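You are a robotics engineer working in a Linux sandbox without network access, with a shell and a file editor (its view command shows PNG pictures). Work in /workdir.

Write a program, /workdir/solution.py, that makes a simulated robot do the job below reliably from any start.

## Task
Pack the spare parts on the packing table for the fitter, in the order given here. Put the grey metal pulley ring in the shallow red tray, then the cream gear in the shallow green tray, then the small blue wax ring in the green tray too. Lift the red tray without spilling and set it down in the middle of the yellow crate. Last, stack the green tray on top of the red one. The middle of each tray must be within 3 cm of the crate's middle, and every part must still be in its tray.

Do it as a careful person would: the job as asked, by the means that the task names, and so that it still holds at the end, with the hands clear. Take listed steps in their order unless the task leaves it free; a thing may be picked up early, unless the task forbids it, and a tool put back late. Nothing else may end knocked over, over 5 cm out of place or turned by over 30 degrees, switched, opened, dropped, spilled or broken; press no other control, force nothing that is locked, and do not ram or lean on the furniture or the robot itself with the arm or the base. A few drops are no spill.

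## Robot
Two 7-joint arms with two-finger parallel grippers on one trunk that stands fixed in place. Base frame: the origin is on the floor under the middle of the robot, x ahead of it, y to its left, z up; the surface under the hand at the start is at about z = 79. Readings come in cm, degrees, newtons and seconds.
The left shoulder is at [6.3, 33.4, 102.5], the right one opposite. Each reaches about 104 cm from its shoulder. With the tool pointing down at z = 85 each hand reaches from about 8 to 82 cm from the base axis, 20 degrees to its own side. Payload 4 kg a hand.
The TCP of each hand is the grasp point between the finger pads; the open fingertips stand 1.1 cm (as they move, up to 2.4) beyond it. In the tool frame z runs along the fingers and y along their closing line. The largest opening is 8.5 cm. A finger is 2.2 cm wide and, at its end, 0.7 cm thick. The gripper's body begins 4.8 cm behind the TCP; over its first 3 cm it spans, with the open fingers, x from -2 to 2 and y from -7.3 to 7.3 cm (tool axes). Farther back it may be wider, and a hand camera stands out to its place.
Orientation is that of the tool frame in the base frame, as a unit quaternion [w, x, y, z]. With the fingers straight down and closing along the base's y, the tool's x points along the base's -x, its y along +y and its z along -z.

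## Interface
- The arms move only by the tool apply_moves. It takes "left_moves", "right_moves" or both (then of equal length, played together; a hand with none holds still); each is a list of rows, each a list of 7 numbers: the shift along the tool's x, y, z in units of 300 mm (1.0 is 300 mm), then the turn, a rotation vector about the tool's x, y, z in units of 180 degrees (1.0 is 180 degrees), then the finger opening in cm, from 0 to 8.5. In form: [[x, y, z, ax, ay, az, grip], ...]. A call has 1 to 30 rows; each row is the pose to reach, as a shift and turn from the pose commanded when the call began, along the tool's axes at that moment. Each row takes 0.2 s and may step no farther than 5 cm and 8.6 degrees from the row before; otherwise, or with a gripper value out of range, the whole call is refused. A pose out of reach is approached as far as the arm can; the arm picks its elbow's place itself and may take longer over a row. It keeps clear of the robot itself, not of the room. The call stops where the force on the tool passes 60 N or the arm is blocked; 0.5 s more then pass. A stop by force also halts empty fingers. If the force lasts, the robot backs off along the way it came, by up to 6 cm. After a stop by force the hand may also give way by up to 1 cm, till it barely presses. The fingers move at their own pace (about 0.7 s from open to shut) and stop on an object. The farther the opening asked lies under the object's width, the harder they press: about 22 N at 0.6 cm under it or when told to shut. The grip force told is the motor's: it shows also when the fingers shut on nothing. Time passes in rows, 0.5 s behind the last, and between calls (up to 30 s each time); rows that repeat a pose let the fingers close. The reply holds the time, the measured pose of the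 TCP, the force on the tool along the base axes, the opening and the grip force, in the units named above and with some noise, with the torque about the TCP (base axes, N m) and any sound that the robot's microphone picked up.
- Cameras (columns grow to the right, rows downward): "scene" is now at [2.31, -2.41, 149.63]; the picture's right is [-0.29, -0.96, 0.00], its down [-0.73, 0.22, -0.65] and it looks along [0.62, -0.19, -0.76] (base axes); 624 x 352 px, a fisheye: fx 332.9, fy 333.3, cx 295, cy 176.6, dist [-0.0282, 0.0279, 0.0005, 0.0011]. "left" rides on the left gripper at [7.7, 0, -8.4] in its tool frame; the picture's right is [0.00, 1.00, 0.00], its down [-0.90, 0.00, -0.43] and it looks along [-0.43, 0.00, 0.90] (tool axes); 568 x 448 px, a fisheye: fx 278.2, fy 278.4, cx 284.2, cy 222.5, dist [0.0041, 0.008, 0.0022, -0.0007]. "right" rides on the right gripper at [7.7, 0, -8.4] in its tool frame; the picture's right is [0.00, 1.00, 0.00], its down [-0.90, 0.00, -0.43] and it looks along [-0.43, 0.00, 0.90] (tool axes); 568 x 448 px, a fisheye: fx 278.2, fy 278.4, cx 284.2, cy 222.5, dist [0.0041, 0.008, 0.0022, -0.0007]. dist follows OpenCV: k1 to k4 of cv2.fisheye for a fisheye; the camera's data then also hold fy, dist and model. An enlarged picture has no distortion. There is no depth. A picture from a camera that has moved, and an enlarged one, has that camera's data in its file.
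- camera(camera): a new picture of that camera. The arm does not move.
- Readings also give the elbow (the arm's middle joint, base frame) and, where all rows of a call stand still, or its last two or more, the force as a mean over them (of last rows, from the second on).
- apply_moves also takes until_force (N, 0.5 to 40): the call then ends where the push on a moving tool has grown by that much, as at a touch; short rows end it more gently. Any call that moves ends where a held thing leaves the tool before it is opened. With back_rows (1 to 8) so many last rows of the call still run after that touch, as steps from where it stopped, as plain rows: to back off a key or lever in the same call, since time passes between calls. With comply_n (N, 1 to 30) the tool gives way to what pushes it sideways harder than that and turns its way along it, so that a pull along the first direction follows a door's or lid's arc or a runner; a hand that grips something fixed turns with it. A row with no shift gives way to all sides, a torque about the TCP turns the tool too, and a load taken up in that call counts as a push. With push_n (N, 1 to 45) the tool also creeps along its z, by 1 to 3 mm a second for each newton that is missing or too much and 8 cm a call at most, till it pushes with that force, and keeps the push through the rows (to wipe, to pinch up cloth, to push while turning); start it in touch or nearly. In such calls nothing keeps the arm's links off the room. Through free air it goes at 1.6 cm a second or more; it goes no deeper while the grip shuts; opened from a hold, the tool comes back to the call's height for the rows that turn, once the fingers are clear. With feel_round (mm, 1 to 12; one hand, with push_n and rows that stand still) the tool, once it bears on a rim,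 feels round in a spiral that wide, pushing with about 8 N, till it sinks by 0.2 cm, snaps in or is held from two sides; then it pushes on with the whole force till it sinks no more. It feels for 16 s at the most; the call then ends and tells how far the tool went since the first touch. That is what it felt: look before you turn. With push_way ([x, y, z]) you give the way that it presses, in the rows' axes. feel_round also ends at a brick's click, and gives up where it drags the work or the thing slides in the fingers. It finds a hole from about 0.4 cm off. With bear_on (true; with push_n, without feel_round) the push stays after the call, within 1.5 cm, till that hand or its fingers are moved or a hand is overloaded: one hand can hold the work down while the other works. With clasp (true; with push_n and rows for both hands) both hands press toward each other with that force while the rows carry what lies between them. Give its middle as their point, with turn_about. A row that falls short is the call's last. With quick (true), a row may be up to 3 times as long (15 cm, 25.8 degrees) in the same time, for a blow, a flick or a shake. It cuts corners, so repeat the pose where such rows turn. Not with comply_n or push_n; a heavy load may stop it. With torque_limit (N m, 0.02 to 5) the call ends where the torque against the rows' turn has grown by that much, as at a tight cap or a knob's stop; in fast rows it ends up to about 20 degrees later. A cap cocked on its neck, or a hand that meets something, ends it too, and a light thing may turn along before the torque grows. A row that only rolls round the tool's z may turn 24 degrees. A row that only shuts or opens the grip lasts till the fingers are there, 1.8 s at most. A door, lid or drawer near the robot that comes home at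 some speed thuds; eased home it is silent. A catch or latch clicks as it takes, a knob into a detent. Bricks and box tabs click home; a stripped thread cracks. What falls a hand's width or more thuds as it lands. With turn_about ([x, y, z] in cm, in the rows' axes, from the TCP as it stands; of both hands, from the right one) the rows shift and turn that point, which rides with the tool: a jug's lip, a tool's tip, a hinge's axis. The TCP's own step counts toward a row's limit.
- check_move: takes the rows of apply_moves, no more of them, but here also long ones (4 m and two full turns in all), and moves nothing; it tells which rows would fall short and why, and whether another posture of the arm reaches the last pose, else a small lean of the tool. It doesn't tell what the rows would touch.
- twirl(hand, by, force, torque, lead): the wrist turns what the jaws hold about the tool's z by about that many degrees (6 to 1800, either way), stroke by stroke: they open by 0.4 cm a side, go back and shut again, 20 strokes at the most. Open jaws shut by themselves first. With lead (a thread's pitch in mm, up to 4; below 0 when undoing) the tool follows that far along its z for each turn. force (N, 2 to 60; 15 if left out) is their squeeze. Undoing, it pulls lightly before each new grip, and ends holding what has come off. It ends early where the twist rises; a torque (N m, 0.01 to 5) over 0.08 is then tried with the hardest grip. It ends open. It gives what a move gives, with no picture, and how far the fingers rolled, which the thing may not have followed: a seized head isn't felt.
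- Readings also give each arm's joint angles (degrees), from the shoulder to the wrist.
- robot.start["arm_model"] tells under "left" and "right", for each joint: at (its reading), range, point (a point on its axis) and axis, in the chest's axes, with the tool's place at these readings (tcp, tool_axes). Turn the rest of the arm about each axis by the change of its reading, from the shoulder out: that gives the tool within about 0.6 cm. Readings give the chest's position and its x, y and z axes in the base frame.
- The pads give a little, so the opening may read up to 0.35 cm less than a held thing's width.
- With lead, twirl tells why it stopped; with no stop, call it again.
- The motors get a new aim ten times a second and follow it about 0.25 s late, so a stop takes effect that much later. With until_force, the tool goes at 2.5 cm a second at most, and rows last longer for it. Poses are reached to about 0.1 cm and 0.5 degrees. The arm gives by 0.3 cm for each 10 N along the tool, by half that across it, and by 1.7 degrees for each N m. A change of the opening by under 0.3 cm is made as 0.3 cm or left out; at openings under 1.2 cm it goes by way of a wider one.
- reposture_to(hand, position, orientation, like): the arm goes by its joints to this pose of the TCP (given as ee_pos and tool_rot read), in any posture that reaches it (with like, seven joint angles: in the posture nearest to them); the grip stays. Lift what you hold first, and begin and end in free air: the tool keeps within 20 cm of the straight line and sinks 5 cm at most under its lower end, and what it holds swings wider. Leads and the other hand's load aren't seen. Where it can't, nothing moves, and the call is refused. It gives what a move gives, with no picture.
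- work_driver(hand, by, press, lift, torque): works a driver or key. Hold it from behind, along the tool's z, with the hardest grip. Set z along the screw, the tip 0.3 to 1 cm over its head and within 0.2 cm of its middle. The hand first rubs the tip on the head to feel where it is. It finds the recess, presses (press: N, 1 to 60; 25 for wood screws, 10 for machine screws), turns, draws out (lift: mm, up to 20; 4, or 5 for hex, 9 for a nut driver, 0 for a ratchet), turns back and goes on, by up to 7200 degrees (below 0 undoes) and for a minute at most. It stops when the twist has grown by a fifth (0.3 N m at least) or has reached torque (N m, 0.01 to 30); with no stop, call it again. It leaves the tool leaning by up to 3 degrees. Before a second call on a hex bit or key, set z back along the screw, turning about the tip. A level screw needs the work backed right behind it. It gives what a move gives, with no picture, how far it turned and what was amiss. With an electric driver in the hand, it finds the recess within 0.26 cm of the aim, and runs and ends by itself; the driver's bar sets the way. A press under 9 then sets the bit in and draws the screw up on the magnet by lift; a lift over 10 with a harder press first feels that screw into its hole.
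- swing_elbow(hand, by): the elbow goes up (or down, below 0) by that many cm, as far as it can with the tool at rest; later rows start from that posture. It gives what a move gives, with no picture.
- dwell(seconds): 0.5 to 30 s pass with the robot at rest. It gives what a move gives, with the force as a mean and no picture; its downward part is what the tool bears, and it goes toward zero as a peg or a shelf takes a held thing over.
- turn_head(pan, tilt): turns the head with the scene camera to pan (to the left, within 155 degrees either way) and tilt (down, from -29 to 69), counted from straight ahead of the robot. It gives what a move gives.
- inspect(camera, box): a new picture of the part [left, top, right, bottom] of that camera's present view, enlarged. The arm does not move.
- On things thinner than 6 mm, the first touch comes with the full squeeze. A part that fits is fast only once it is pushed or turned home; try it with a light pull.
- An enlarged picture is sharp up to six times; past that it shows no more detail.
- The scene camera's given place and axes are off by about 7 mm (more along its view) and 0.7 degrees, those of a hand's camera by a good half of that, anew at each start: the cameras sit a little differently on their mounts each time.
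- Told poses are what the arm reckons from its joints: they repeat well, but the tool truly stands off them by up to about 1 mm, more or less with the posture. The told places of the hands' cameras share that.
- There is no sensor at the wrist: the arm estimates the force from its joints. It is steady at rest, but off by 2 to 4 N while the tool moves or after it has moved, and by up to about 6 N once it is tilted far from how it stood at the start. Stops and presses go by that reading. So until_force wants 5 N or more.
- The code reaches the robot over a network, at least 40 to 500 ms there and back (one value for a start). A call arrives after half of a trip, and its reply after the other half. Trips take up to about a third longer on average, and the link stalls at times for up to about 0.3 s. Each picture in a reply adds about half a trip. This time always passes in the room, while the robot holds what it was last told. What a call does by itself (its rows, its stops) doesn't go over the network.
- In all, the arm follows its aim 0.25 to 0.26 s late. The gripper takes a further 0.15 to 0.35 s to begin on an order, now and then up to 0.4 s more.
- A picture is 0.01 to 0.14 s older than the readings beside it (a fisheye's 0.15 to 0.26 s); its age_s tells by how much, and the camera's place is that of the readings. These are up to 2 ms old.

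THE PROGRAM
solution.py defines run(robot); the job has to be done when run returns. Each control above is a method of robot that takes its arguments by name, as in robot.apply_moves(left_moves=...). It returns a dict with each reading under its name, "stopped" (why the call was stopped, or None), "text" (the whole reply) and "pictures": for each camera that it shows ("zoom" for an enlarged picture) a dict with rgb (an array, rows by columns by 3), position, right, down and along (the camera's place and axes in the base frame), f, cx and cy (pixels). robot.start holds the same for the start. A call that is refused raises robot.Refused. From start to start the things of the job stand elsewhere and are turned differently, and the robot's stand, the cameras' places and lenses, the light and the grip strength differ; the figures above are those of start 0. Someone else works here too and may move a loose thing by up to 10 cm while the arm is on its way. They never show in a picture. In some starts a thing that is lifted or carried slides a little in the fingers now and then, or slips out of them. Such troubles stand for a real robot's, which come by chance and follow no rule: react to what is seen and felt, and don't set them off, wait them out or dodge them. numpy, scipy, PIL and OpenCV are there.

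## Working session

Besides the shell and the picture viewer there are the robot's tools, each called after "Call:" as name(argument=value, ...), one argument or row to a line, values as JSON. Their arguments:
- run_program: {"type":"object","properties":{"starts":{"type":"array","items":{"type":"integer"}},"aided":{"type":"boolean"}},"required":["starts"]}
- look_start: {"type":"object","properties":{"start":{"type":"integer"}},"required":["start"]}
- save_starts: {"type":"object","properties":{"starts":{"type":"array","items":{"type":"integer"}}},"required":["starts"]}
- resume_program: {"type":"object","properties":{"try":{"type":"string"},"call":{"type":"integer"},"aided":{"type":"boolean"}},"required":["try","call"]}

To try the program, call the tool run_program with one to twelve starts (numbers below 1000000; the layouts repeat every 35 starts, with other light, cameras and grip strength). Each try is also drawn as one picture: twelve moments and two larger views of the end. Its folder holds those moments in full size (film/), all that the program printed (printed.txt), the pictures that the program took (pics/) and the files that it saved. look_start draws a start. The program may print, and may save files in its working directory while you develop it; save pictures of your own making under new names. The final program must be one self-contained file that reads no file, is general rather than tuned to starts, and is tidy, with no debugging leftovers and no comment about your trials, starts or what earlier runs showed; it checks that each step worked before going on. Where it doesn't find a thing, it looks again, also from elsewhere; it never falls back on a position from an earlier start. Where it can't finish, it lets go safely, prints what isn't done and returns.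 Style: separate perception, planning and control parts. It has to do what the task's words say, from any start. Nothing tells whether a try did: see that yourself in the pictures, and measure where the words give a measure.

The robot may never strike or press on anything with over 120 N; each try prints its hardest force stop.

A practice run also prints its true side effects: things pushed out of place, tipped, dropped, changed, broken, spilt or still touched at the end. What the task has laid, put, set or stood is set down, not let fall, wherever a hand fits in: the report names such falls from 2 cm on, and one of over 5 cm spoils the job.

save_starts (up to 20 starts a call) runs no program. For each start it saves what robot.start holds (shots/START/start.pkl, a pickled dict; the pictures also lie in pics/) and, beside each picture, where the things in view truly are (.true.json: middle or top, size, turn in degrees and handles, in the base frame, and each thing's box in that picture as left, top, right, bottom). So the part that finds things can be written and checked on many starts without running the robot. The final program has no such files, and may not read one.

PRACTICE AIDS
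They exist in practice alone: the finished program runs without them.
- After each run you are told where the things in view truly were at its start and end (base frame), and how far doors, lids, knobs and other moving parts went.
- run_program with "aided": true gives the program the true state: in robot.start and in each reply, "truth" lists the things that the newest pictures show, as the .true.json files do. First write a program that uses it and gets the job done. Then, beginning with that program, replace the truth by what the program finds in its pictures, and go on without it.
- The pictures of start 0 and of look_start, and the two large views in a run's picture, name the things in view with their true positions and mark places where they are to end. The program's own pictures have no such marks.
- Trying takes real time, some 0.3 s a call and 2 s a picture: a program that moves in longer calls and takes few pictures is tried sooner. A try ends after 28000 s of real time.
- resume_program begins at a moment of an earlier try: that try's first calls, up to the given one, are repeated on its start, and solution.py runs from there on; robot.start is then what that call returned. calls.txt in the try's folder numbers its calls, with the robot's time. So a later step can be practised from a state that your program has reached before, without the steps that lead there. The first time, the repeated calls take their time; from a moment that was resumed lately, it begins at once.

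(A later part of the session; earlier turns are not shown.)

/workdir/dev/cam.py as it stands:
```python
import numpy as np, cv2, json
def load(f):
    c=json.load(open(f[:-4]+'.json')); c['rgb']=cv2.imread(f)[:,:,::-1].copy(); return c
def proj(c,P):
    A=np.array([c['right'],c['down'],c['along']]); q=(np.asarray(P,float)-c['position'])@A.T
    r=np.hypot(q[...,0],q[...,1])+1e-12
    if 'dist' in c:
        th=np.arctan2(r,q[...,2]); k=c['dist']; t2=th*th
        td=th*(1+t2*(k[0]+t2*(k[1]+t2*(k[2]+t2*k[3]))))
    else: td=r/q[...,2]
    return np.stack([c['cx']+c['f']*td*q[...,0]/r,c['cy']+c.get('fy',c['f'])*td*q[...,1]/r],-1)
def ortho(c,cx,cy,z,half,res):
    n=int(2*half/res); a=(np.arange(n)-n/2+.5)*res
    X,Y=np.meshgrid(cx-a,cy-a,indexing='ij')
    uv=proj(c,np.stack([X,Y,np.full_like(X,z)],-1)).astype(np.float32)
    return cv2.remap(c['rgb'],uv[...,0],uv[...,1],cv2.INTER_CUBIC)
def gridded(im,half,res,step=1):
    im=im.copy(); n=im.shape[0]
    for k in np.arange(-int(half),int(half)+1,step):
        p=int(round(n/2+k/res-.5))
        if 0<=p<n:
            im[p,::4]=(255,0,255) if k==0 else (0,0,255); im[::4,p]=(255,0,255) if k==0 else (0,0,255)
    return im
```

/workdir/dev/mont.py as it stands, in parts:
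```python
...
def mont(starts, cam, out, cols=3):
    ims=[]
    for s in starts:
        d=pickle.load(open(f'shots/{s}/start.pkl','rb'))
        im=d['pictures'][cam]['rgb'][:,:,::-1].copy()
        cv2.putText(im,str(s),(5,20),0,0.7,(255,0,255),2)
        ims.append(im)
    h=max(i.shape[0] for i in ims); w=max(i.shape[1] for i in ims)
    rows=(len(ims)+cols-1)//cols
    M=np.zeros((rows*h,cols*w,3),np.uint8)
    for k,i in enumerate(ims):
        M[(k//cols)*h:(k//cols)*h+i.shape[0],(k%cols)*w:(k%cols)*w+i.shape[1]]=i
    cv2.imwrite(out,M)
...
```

View /workdir/dev/g.png

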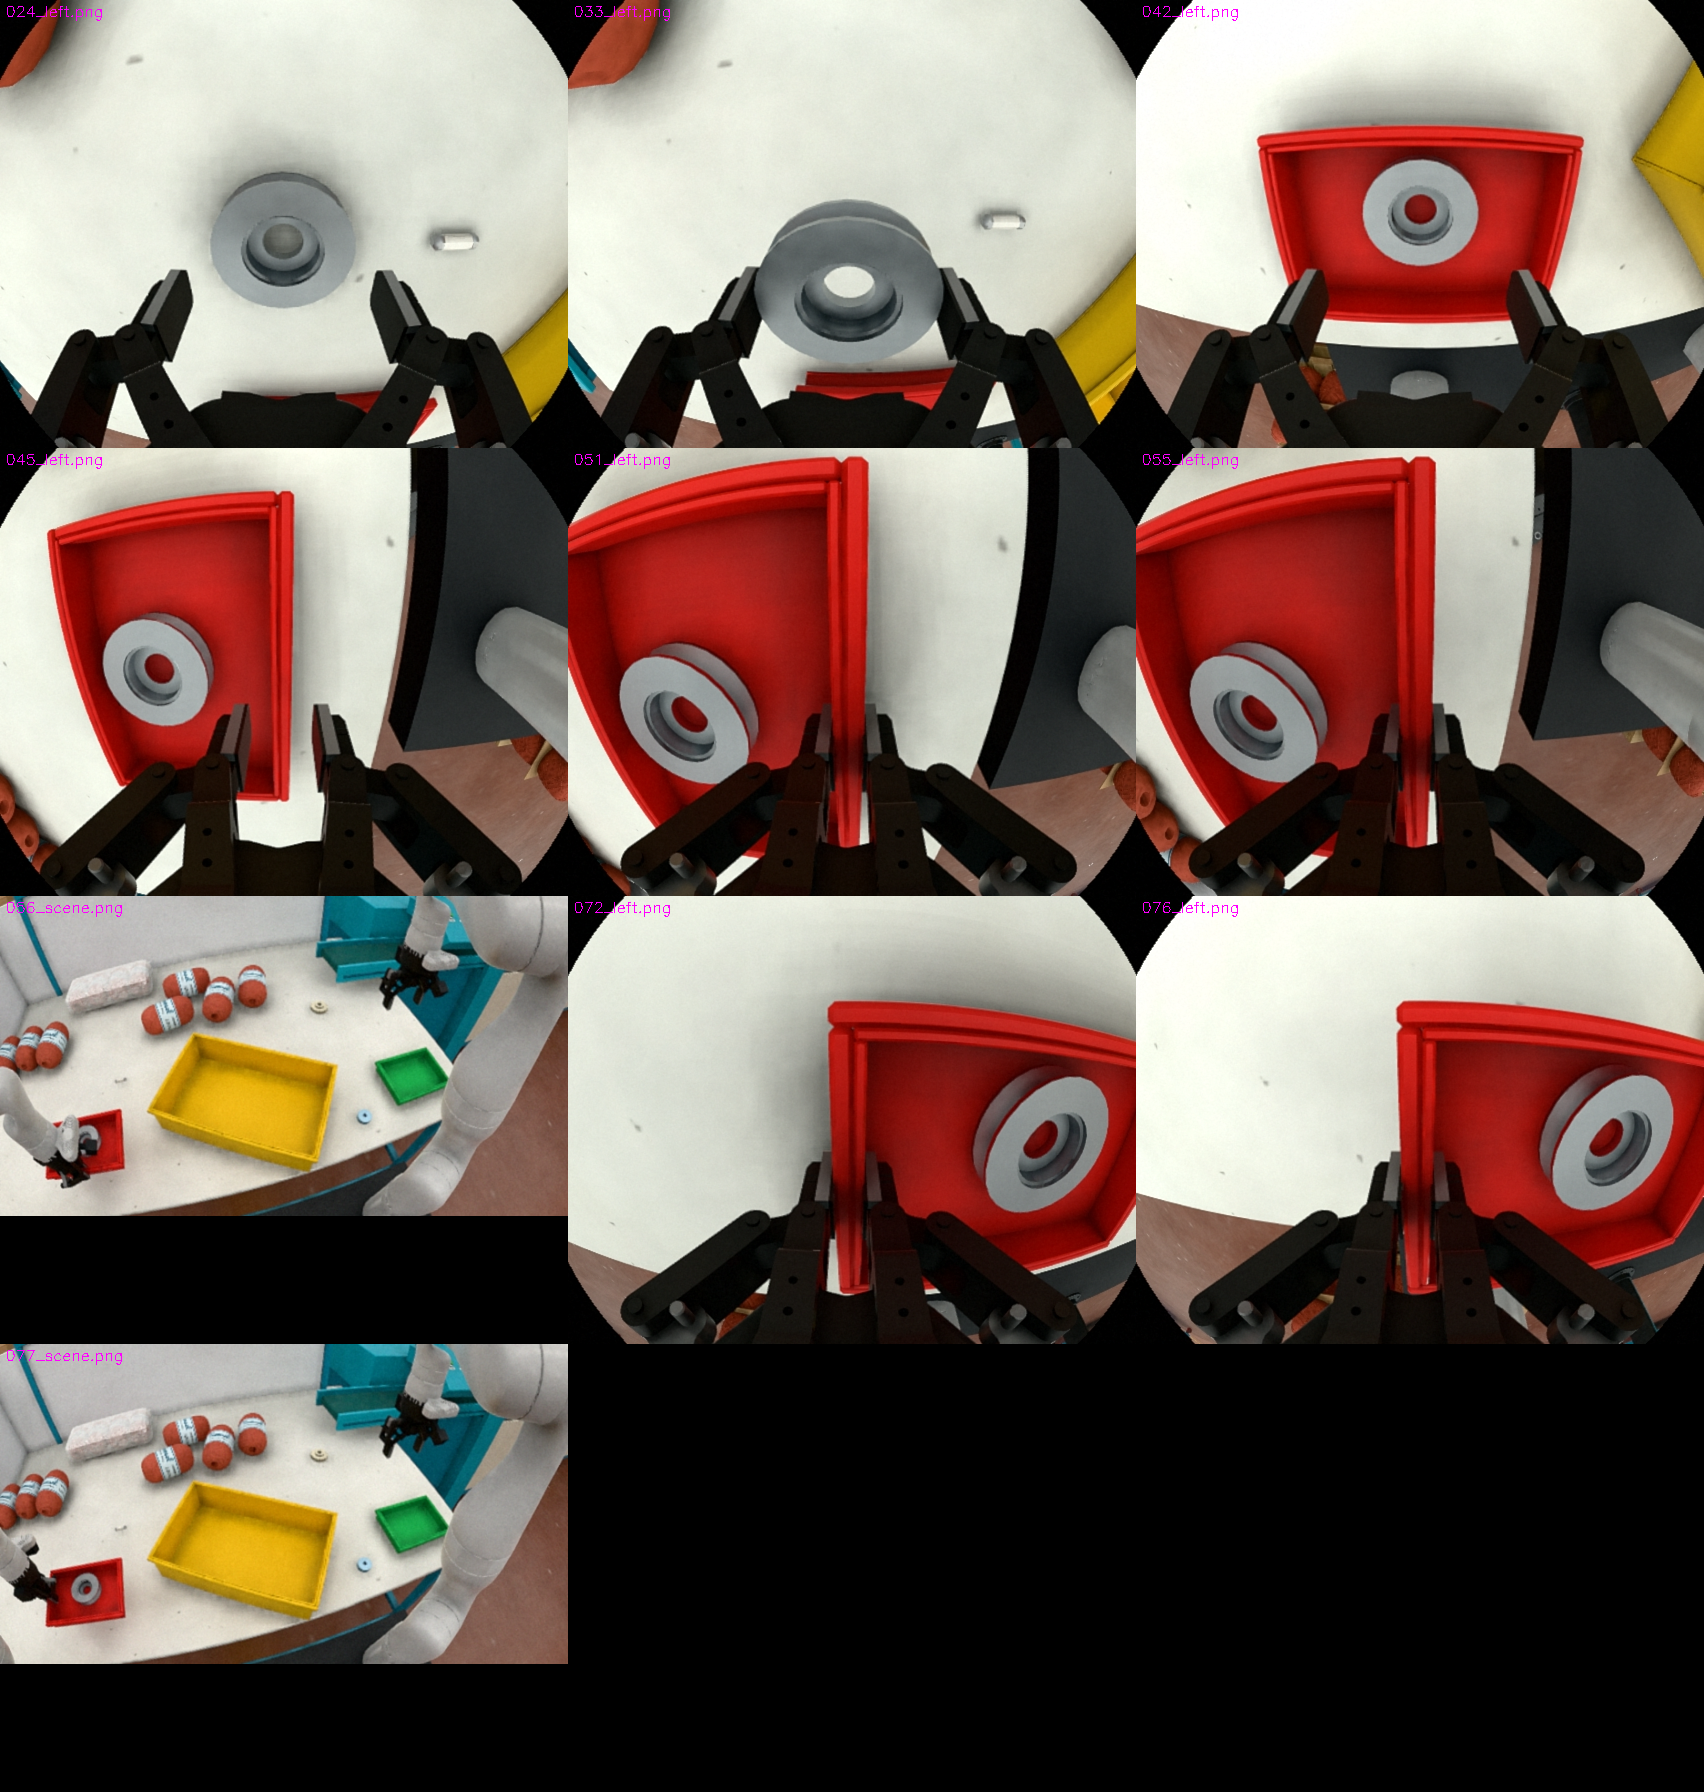

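```bash
cd /workdir; cat > dev/t.py <<'E'
import sys; sys.path.insert(0,'dev')
from cam import *
import pickle
def P(s,c): 
    p=pickle.load(open(f'shots/{s}/start.pkl','rb'))['pictures'][c]; return p
ims=[]
for s,c in [(35,'scene'),(35,'right'),(2,'scene'),(2,'right'),(32,'scene'),(32,'right')]:
    im=ortho(P(s,c),65,-20,79,80,0.27)
    n=im.shape[0]
    for x in range(0,150,10):
        r=int(n/2-(x-65)/0.27)
        if 0<=r<n: im[r,::3]=(255,0,255); cv2.putText(im,str(x),(0,r),0,0.4,(255,0,255))
    for y in range(-100,70,10):
        r=int(n/2-(y+20)/0.27)
        if 0<=r<n: im[::3,r]=(255,0,255); cv2.putText(im,str(y),(r,10),0,0.35,(255,0,255))
    ims.append(im)
M=np.vstack([np.hstack(ims[0::2]),np.hstack(ims[1::2])])
cv2.imwrite('dev/g.png',M[:,:,::-1])
E
python3 dev/t.py
```

```text
(no output)
```

View /workdir/dev/g.png

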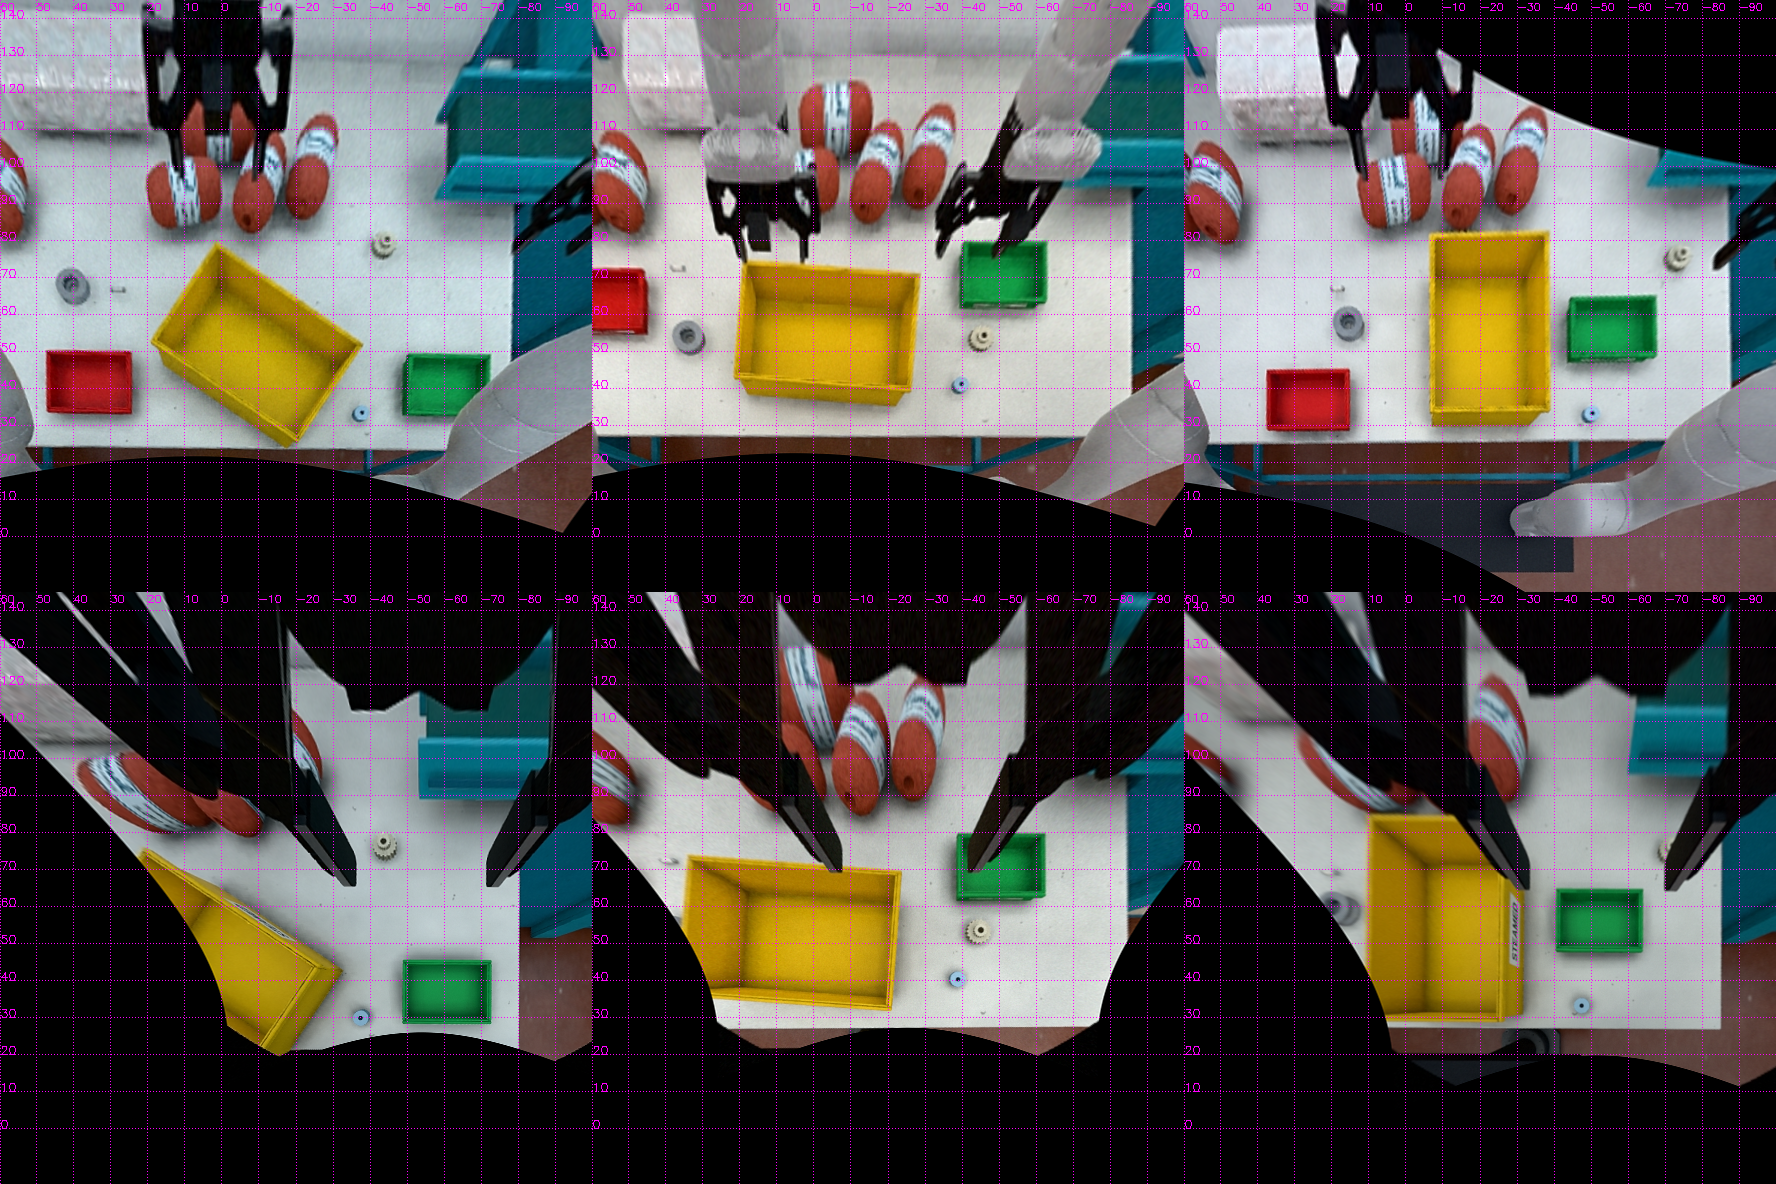

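Call:
save_starts(
  starts=[40,41,42,43,44,45,46,47,48,49,50,51,52,53,54,55,56,57,58,59],
)

```text
shots/40: start.pkl, pics/000_scene.true.json, pics/000_right.true.json, pics/000_left.true.json
shots/41: start.pkl, pics/000_scene.true.json, pics/000_right.true.json, pics/000_left.true.json
shots/42: start.pkl, pics/000_scene.true.json, pics/000_right.true.json, pics/000_left.true.json
shots/43: start.pkl, pics/000_scene.true.json, pics/000_right.true.json, pics/000_left.true.json
shots/44: start.pkl, pics/000_scene.true.json, pics/000_right.true.json, pics/000_left.true.json
shots/45: start.pkl, pics/000_scene.true.json, pics/000_right.true.json, pics/000_left.true.json
shots/46: start.pkl, pics/000_scene.true.json, pics/000_right.true.json, pics/000_left.true.json
shots/47: start.pkl, pics/000_scene.true.json, pics/000_right.true.json, pics/000_left.true.json
shots/48: start.pkl, pics/000_scene.true.json, pics/000_right.true.json, pics/000_left.true.json
shots/49: start.pkl, pics/000_scene.true.json, pics/000_right.true.json, pics/000_left.true.json
shots/50: start.pkl, pics/000_scene.true.json, pics/000_right.true.json, pics/000_left.true.json
shots/51: start.pkl, pics/000_scene.true.json, pics/000_right.true.json, pics/000_left.true.json
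shots/52: start.pkl, pics/000_scene.true.json, pics/000_right.true.json, pics/000_left.true.json
shots/53: start.pkl, pics/000_scene.true.json, pics/000_right.true.json, pics/000_left.true.json
shots/54: start.pkl, pics/000_scene.true.json, pics/000_right.true.json, pics/000_left.true.json
shots/55: start.pkl, pics/000_scene.true.json, pics/000_right.true.json, pics/000_left.true.json
shots/56: start.pkl, pics/000_scene.true.json, pics/000_right.true.json, pics/000_left.true.json
shots/57: start.pkl, pics/000_scene.true.json, pics/000_right.true.json, pics/000_left.true.json
shots/58: start.pkl, pics/000_scene.true.json, pics/000_right.true.json, pics/000_left.true.json
shots/59: start.pkl, pics/000_scene.true.json, pics/000_right.true.json, pics/000_left.true.json
```

Call:
save_starts(
  starts=[60,61,62,63,64,65,66,67,68,69,70,71,72,73,74,75,76,77,78,79],
)

```text
shots/60: start.pkl, pics/000_scene.true.json, pics/000_right.true.json, pics/000_left.true.json
shots/61: start.pkl, pics/000_scene.true.json, pics/000_right.true.json, pics/000_left.true.json
shots/62: start.pkl, pics/000_scene.true.json, pics/000_right.true.json, pics/000_left.true.json
shots/63: start.pkl, pics/000_scene.true.json, pics/000_right.true.json, pics/000_left.true.json
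shots/64: start.pkl, pics/000_scene.true.json, pics/000_right.true.json, pics/000_left.true.json
shots/65: start.pkl, pics/000_scene.true.json, pics/000_right.true.json, pics/000_left.true.json
shots/66: start.pkl, pics/000_scene.true.json, pics/000_right.true.json, pics/000_left.true.json
shots/67: start.pkl, pics/000_scene.true.json, pics/000_right.true.json, pics/000_left.true.json
shots/68: start.pkl, pics/000_scene.true.json, pics/000_right.true.json, pics/000_left.true.json
shots/69: start.pkl, pics/000_scene.true.json, pics/000_right.true.json, pics/000_left.true.json
shots/70: start.pkl, pics/000_scene.true.json, pics/000_right.true.json, pics/000_left.true.json
shots/71: start.pkl, pics/000_scene.true.json, pics/000_right.true.json, pics/000_left.true.json
shots/72: start.pkl, pics/000_scene.true.json, pics/000_right.true.json, pics/000_left.true.json
shots/73: start.pkl, pics/000_scene.true.json, pics/000_right.true.json, pics/000_left.true.json
shots/74: start.pkl, pics/000_scene.true.json, pics/000_right.true.json, pics/000_left.true.json
shots/75: start.pkl, pics/000_scene.true.json, pics/000_right.true.json, pics/000_left.true.json
shots/76: start.pkl, pics/000_scene.true.json, pics/000_right.true.json, pics/000_left.true.json
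shots/77: start.pkl, pics/000_scene.true.json, pics/000_right.true.json, pics/000_left.true.json
shots/78: start.pkl, pics/000_scene.true.json, pics/000_right.true.json, pics/000_left.true.json
shots/79: start.pkl, pics/000_scene.true.json, pics/000_right.true.json, pics/000_left.true.json
```

```bash
cd /workdir; cat >> dev/cam.py <<'E'
import pickle, os
NAMES={'bare pulley':'pulley','nylon change gear':'gear','wax ring':'wax','failed sample tray':'red','passed sample tray':'green','steamed yarn crate':'crate','cartridge fuse':'fuse'}
def start(s): return pickle.load(open(f'/workdir/shots/{s}/start.pkl','rb'))
def truths(s):
    T={}
    for c in ['scene','left','right']:
        for t in json.load(open(f'/workdir/shots/{s}/pics/000_{c}.true.json'))['things']:
            n=NAMES.get(t['name'])
            if n and 'centre' in t: T[n]=(np.array(t['centre'][:2]),t['yaw'])
            elif n and n not in T: T[n]=(np.array(t['top'][:2]),t['yaw'])
    return T
E
cat > dev/t.py <<'E'
import sys; sys.path.insert(0,'dev')
from cam import *
H={'pulley':81,'gear':81.2,'wax':80.6}
for n in H:
    tiles=[]
    for s in range(0,80):
        d=start(s); T=truths(s)
        for c in ['scene','left' if n=='pulley' else 'right']:
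            im=ortho(d['pictures'][c],*T[n][0],H[n],7,0.15)
            tiles.append(im)
    tiles=tiles[:120]
    M=np.vstack([np.hstack(tiles[i:i+20]) for i in range(0,120,20)])
    cv2.imwrite(f'dev/p_{n}.png',M[:,:,::-1])
cv2.imwrite('dev/g.png',np.vstack([cv2.imread(f'dev/p_{n}.png') for n in H]))
E
python3 dev/t.py
```

```text
(no output)
```

View /workdir/dev/g.png

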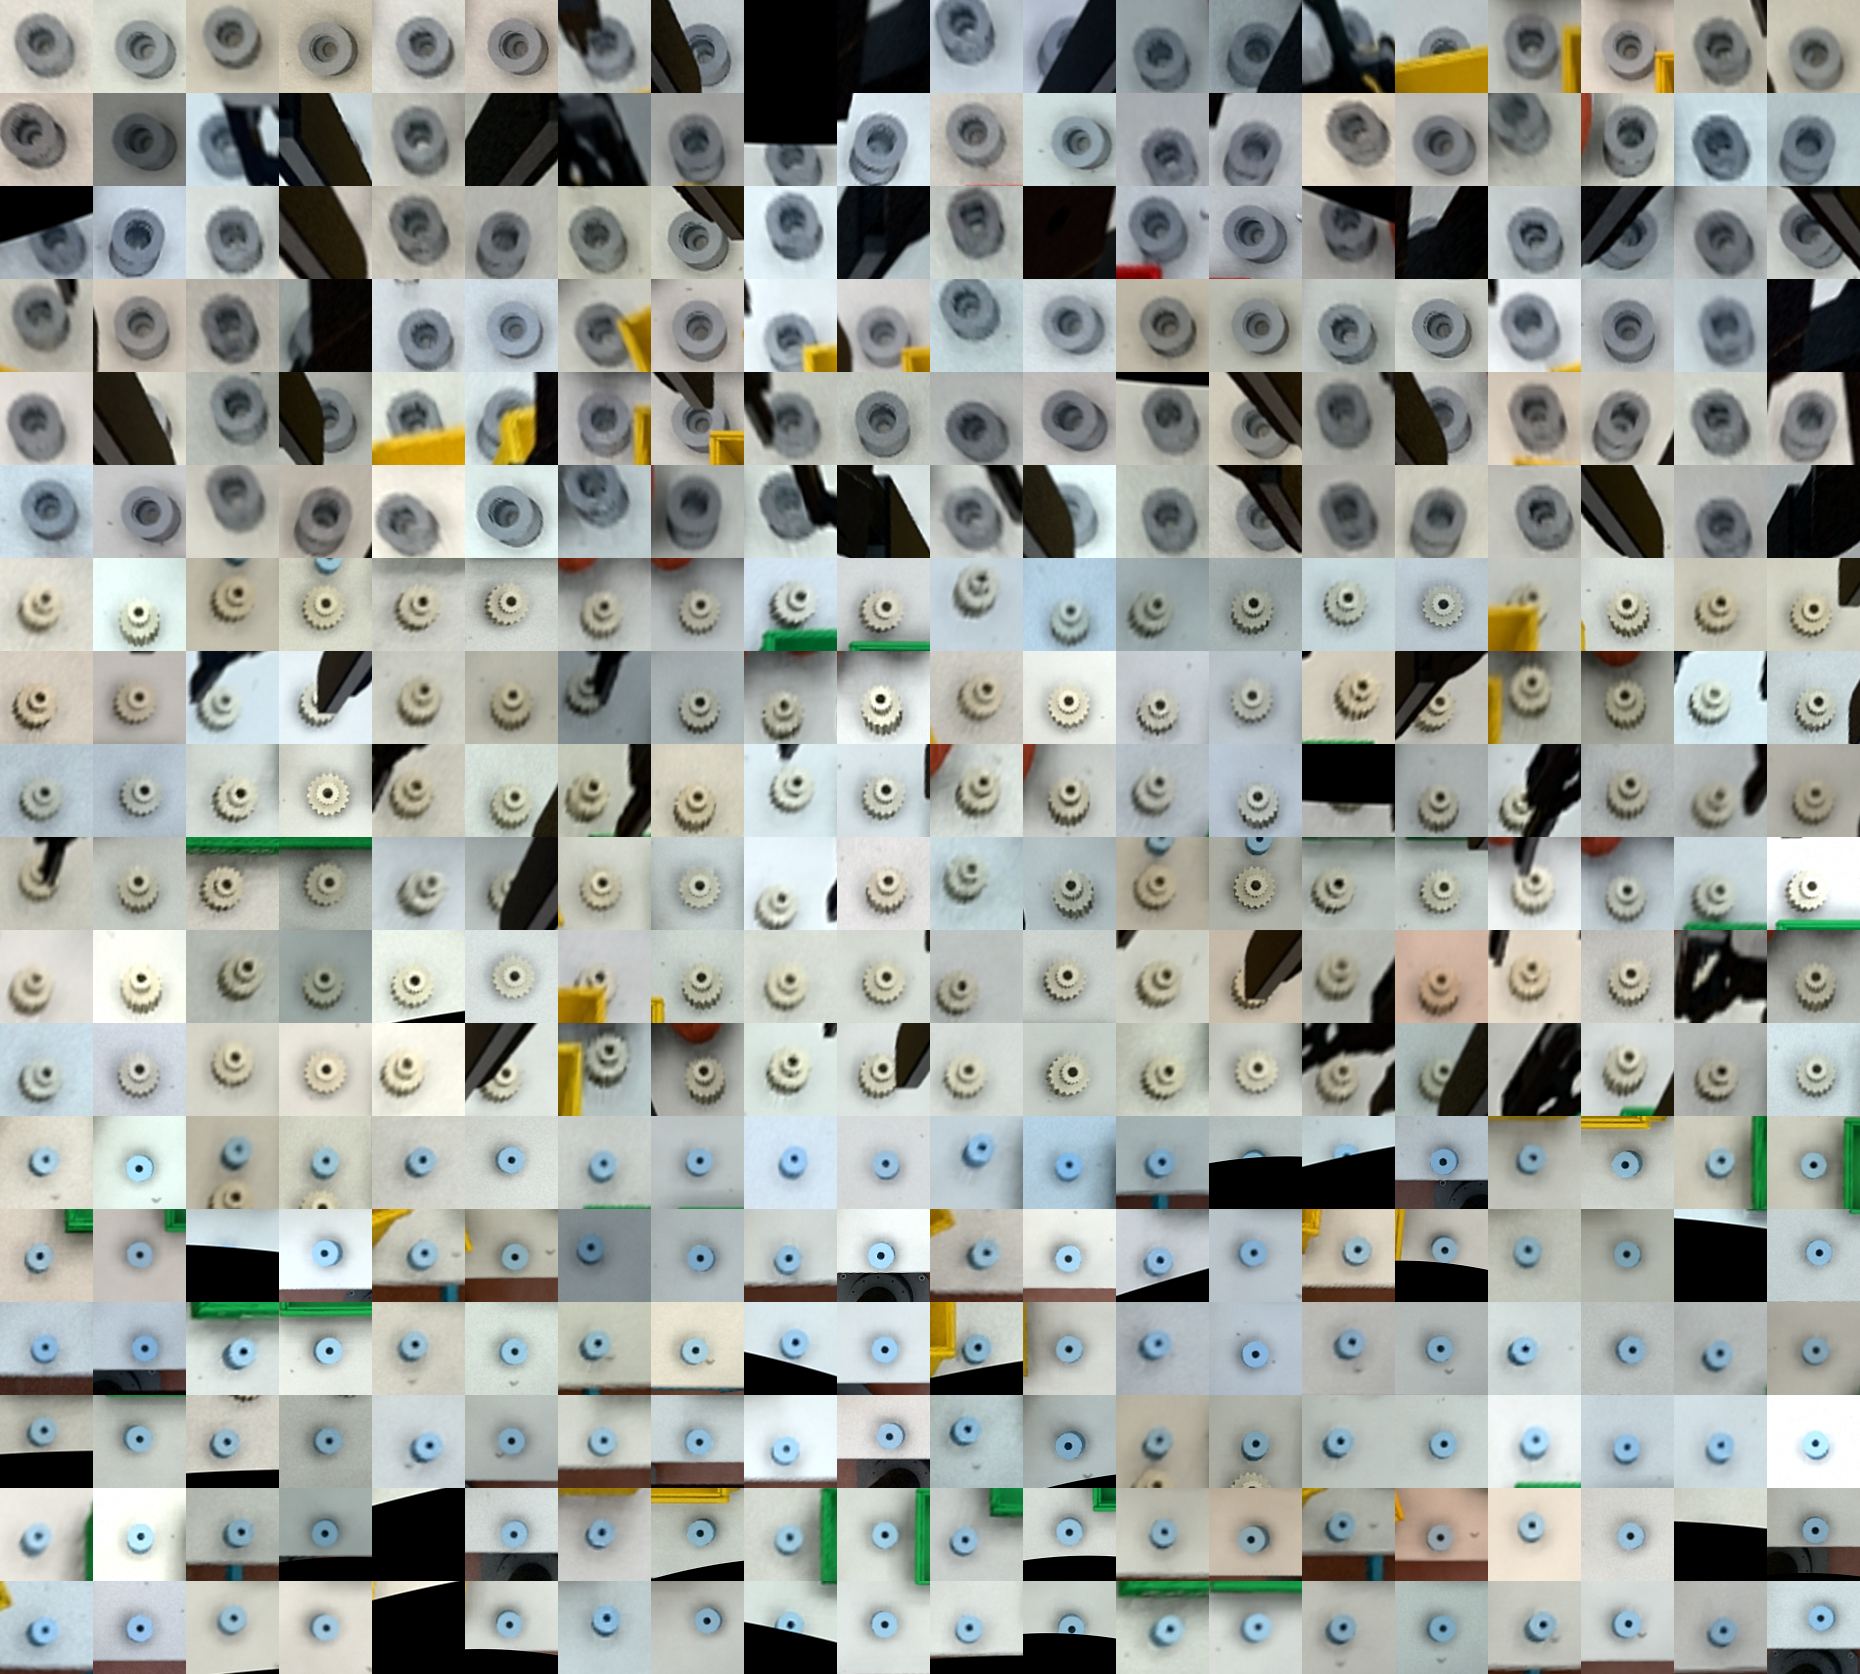

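```bash
cd /workdir; cat > dev/t.py <<'E'
import sys; sys.path.insert(0,'dev')
from cam import *
import glob
np.set_printoptions(precision=2,suppress=True,linewidth=200)
def white(c):
    X,Y=np.meshgrid(np.arange(26,100,1.),np.arange(-65,65,1.))
    uv=proj(c,np.stack([X,Y,0*X+79],-1)).reshape(-1,2).round().astype(int)
    h,w=c['rgb'].shape[:2]
    ok=(uv[:,0]>=0)&(uv[:,0]<w)&(uv[:,1]>=0)&(uv[:,1]<h)
    px=c['rgb'][uv[ok,1],uv[ok,0]].astype(float)
    px=px[(px.min(1)>0.7*px.max(1))&(px.min(1)>50)]
    px=px[px.sum(1)>=np.percentile(px.sum(1),40)]
    return np.median(px,0)
for f in sorted(glob.glob('runs/00[34]*/pics/*left.png')): print(f,white(load(f)))
S={k:[] for k in ['pulley','gear','wax','red','green','crate','white']}
for s in range(80):
    d=start(s); T=truths(s)
    for cn,c in d['pictures'].items():
        w=white(c); S['white'].append(w)
        for n,(r,z) in dict(pulley=(3,81),gear=(2.0,80.5),wax=(1.2,80.6),red=(4,80),green=(4,80),crate=(8,80)).items():
            if cn=='scene' and n in('wax','gear','pulley'): continue
            a=np.linspace(0,6.28,24); P=np.c_[T[n][0][0]+r*np.cos(a),T[n][0][1]+r*np.sin(a),0*a+z]
            uv=proj(c,P).round().astype(int); h,W=c['rgb'].shape[:2]
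            if uv.min()<0 or uv[:,0].max()>=W or uv[:,1].max()>=(h if cn=='scene' else 265): continue
            if cn!='scene' and np.linalg.norm(P[0]-c['position'])>55: continue
            S[n].append(np.median(c['rgb'][uv[:,1],uv[:,0]],0)/w)
for n,v in S.items():
    v=np.array(v); print(n,len(v))
    f=np.c_[v,v[:,0]/v[:,1],v[:,2]/v[:,1],v[:,2]/v[:,0]]
    print(np.percentile(f,[0,3,50,97,100],axis=0))
E
python3 dev/t.py
```

```text
runs/003_start0/pics/000_left.png [222. 226. 213.]
runs/003_start0/pics/004_left.png [219. 223. 210.]
runs/003_start0/pics/007_left.png [211. 215. 203.]
runs/003_start0/pics/010_left.png [229. 232. 219.]
runs/003_start0/pics/015_left.png [247. 251. 237.]
runs/004_start0/pics/000_left.png [222. 226. 213.]
runs/004_start0/pics/024_left.png [235. 238. 225.]
runs/004_start0/pics/033_left.png [232. 235. 222.]
runs/004_start0/pics/042_left.png [251. 253. 241.]
runs/004_start0/pics/045_left.png [242. 245. 232.]
runs/004_start0/pics/051_left.png [239. 241. 227.]
runs/004_start0/pics/055_left.png [223. 221. 208.]
runs/004_start0/pics/072_left.png [224. 228. 215.]
runs/004_start0/pics/076_left.png [243. 246. 233.]
pulley 8
[[0.68 0.71 0.74 0.96 1.05 1.09]
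 [0.68 0.71 0.75 0.96 1.05 1.09]
 [0.72 0.74 0.78 0.97 1.06 1.09]
 [0.74 0.76 0.8  0.98 1.07 1.11]
 [0.74 0.76 0.8  0.98 1.07 1.11]]
gear 25
[[0.86 0.84 0.75 1.   0.89 0.86]
 [0.86 0.84 0.76 1.01 0.9  0.87]
 [0.92 0.89 0.81 1.03 0.91 0.88]
 [0.97 0.95 0.88 1.04 0.93 0.91]
 [0.97 0.97 0.91 1.04 0.94 0.94]]
wax 86
[[0.61 0.75 0.85 0.79 1.01 1.07]
 [0.66 0.83 0.9  0.79 1.04 1.19]
 [0.74 0.91 1.04 0.8  1.16 1.44]
 [0.79 0.96 1.11 0.88 1.17 1.47]
 [0.91 0.99 1.14 0.99 1.18 1.49]]
red 130
[[ 0.83  0.07  0.06  4.61  0.58  0.06]
 [ 0.87  0.09  0.07  5.03  0.66  0.08]
 [ 0.93  0.14  0.12  6.79  0.92  0.13]
 [ 0.98  0.19  0.19 10.56  1.11  0.2 ]
 [ 0.99  0.21  0.22 14.38  1.14  0.22]]
green 131
[[ 0.03  0.66  0.29  0.04  0.42  0.97]
 [ 0.05  0.67  0.3   0.07  0.44  2.31]
 [ 0.1   0.71  0.33  0.14  0.47  3.46]
 [ 0.16  0.75  0.38  0.21  0.51  7.11]
 [ 0.63  0.78  0.61  0.92  0.89 10.07]]
crate 156
[[0.96 0.75 0.01 1.25 0.02 0.02]
 [0.97 0.76 0.03 1.27 0.03 0.03]
 [1.02 0.79 0.06 1.28 0.07 0.06]
 [1.06 0.83 0.1  1.3  0.13 0.1 ]
 [1.08 0.84 0.12 1.31 0.15 0.12]]
white 240
[[126.   129.   124.     0.87   0.9    0.77]
 [170.17 172.   163.51   0.92   0.91   0.89]
 [201.   205.   199.5    0.98   0.97   0.99]
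 [239.49 246.   246.     1.04   1.04   1.13]
 [255.   255.   255.     1.16   1.08   1.24]]
```

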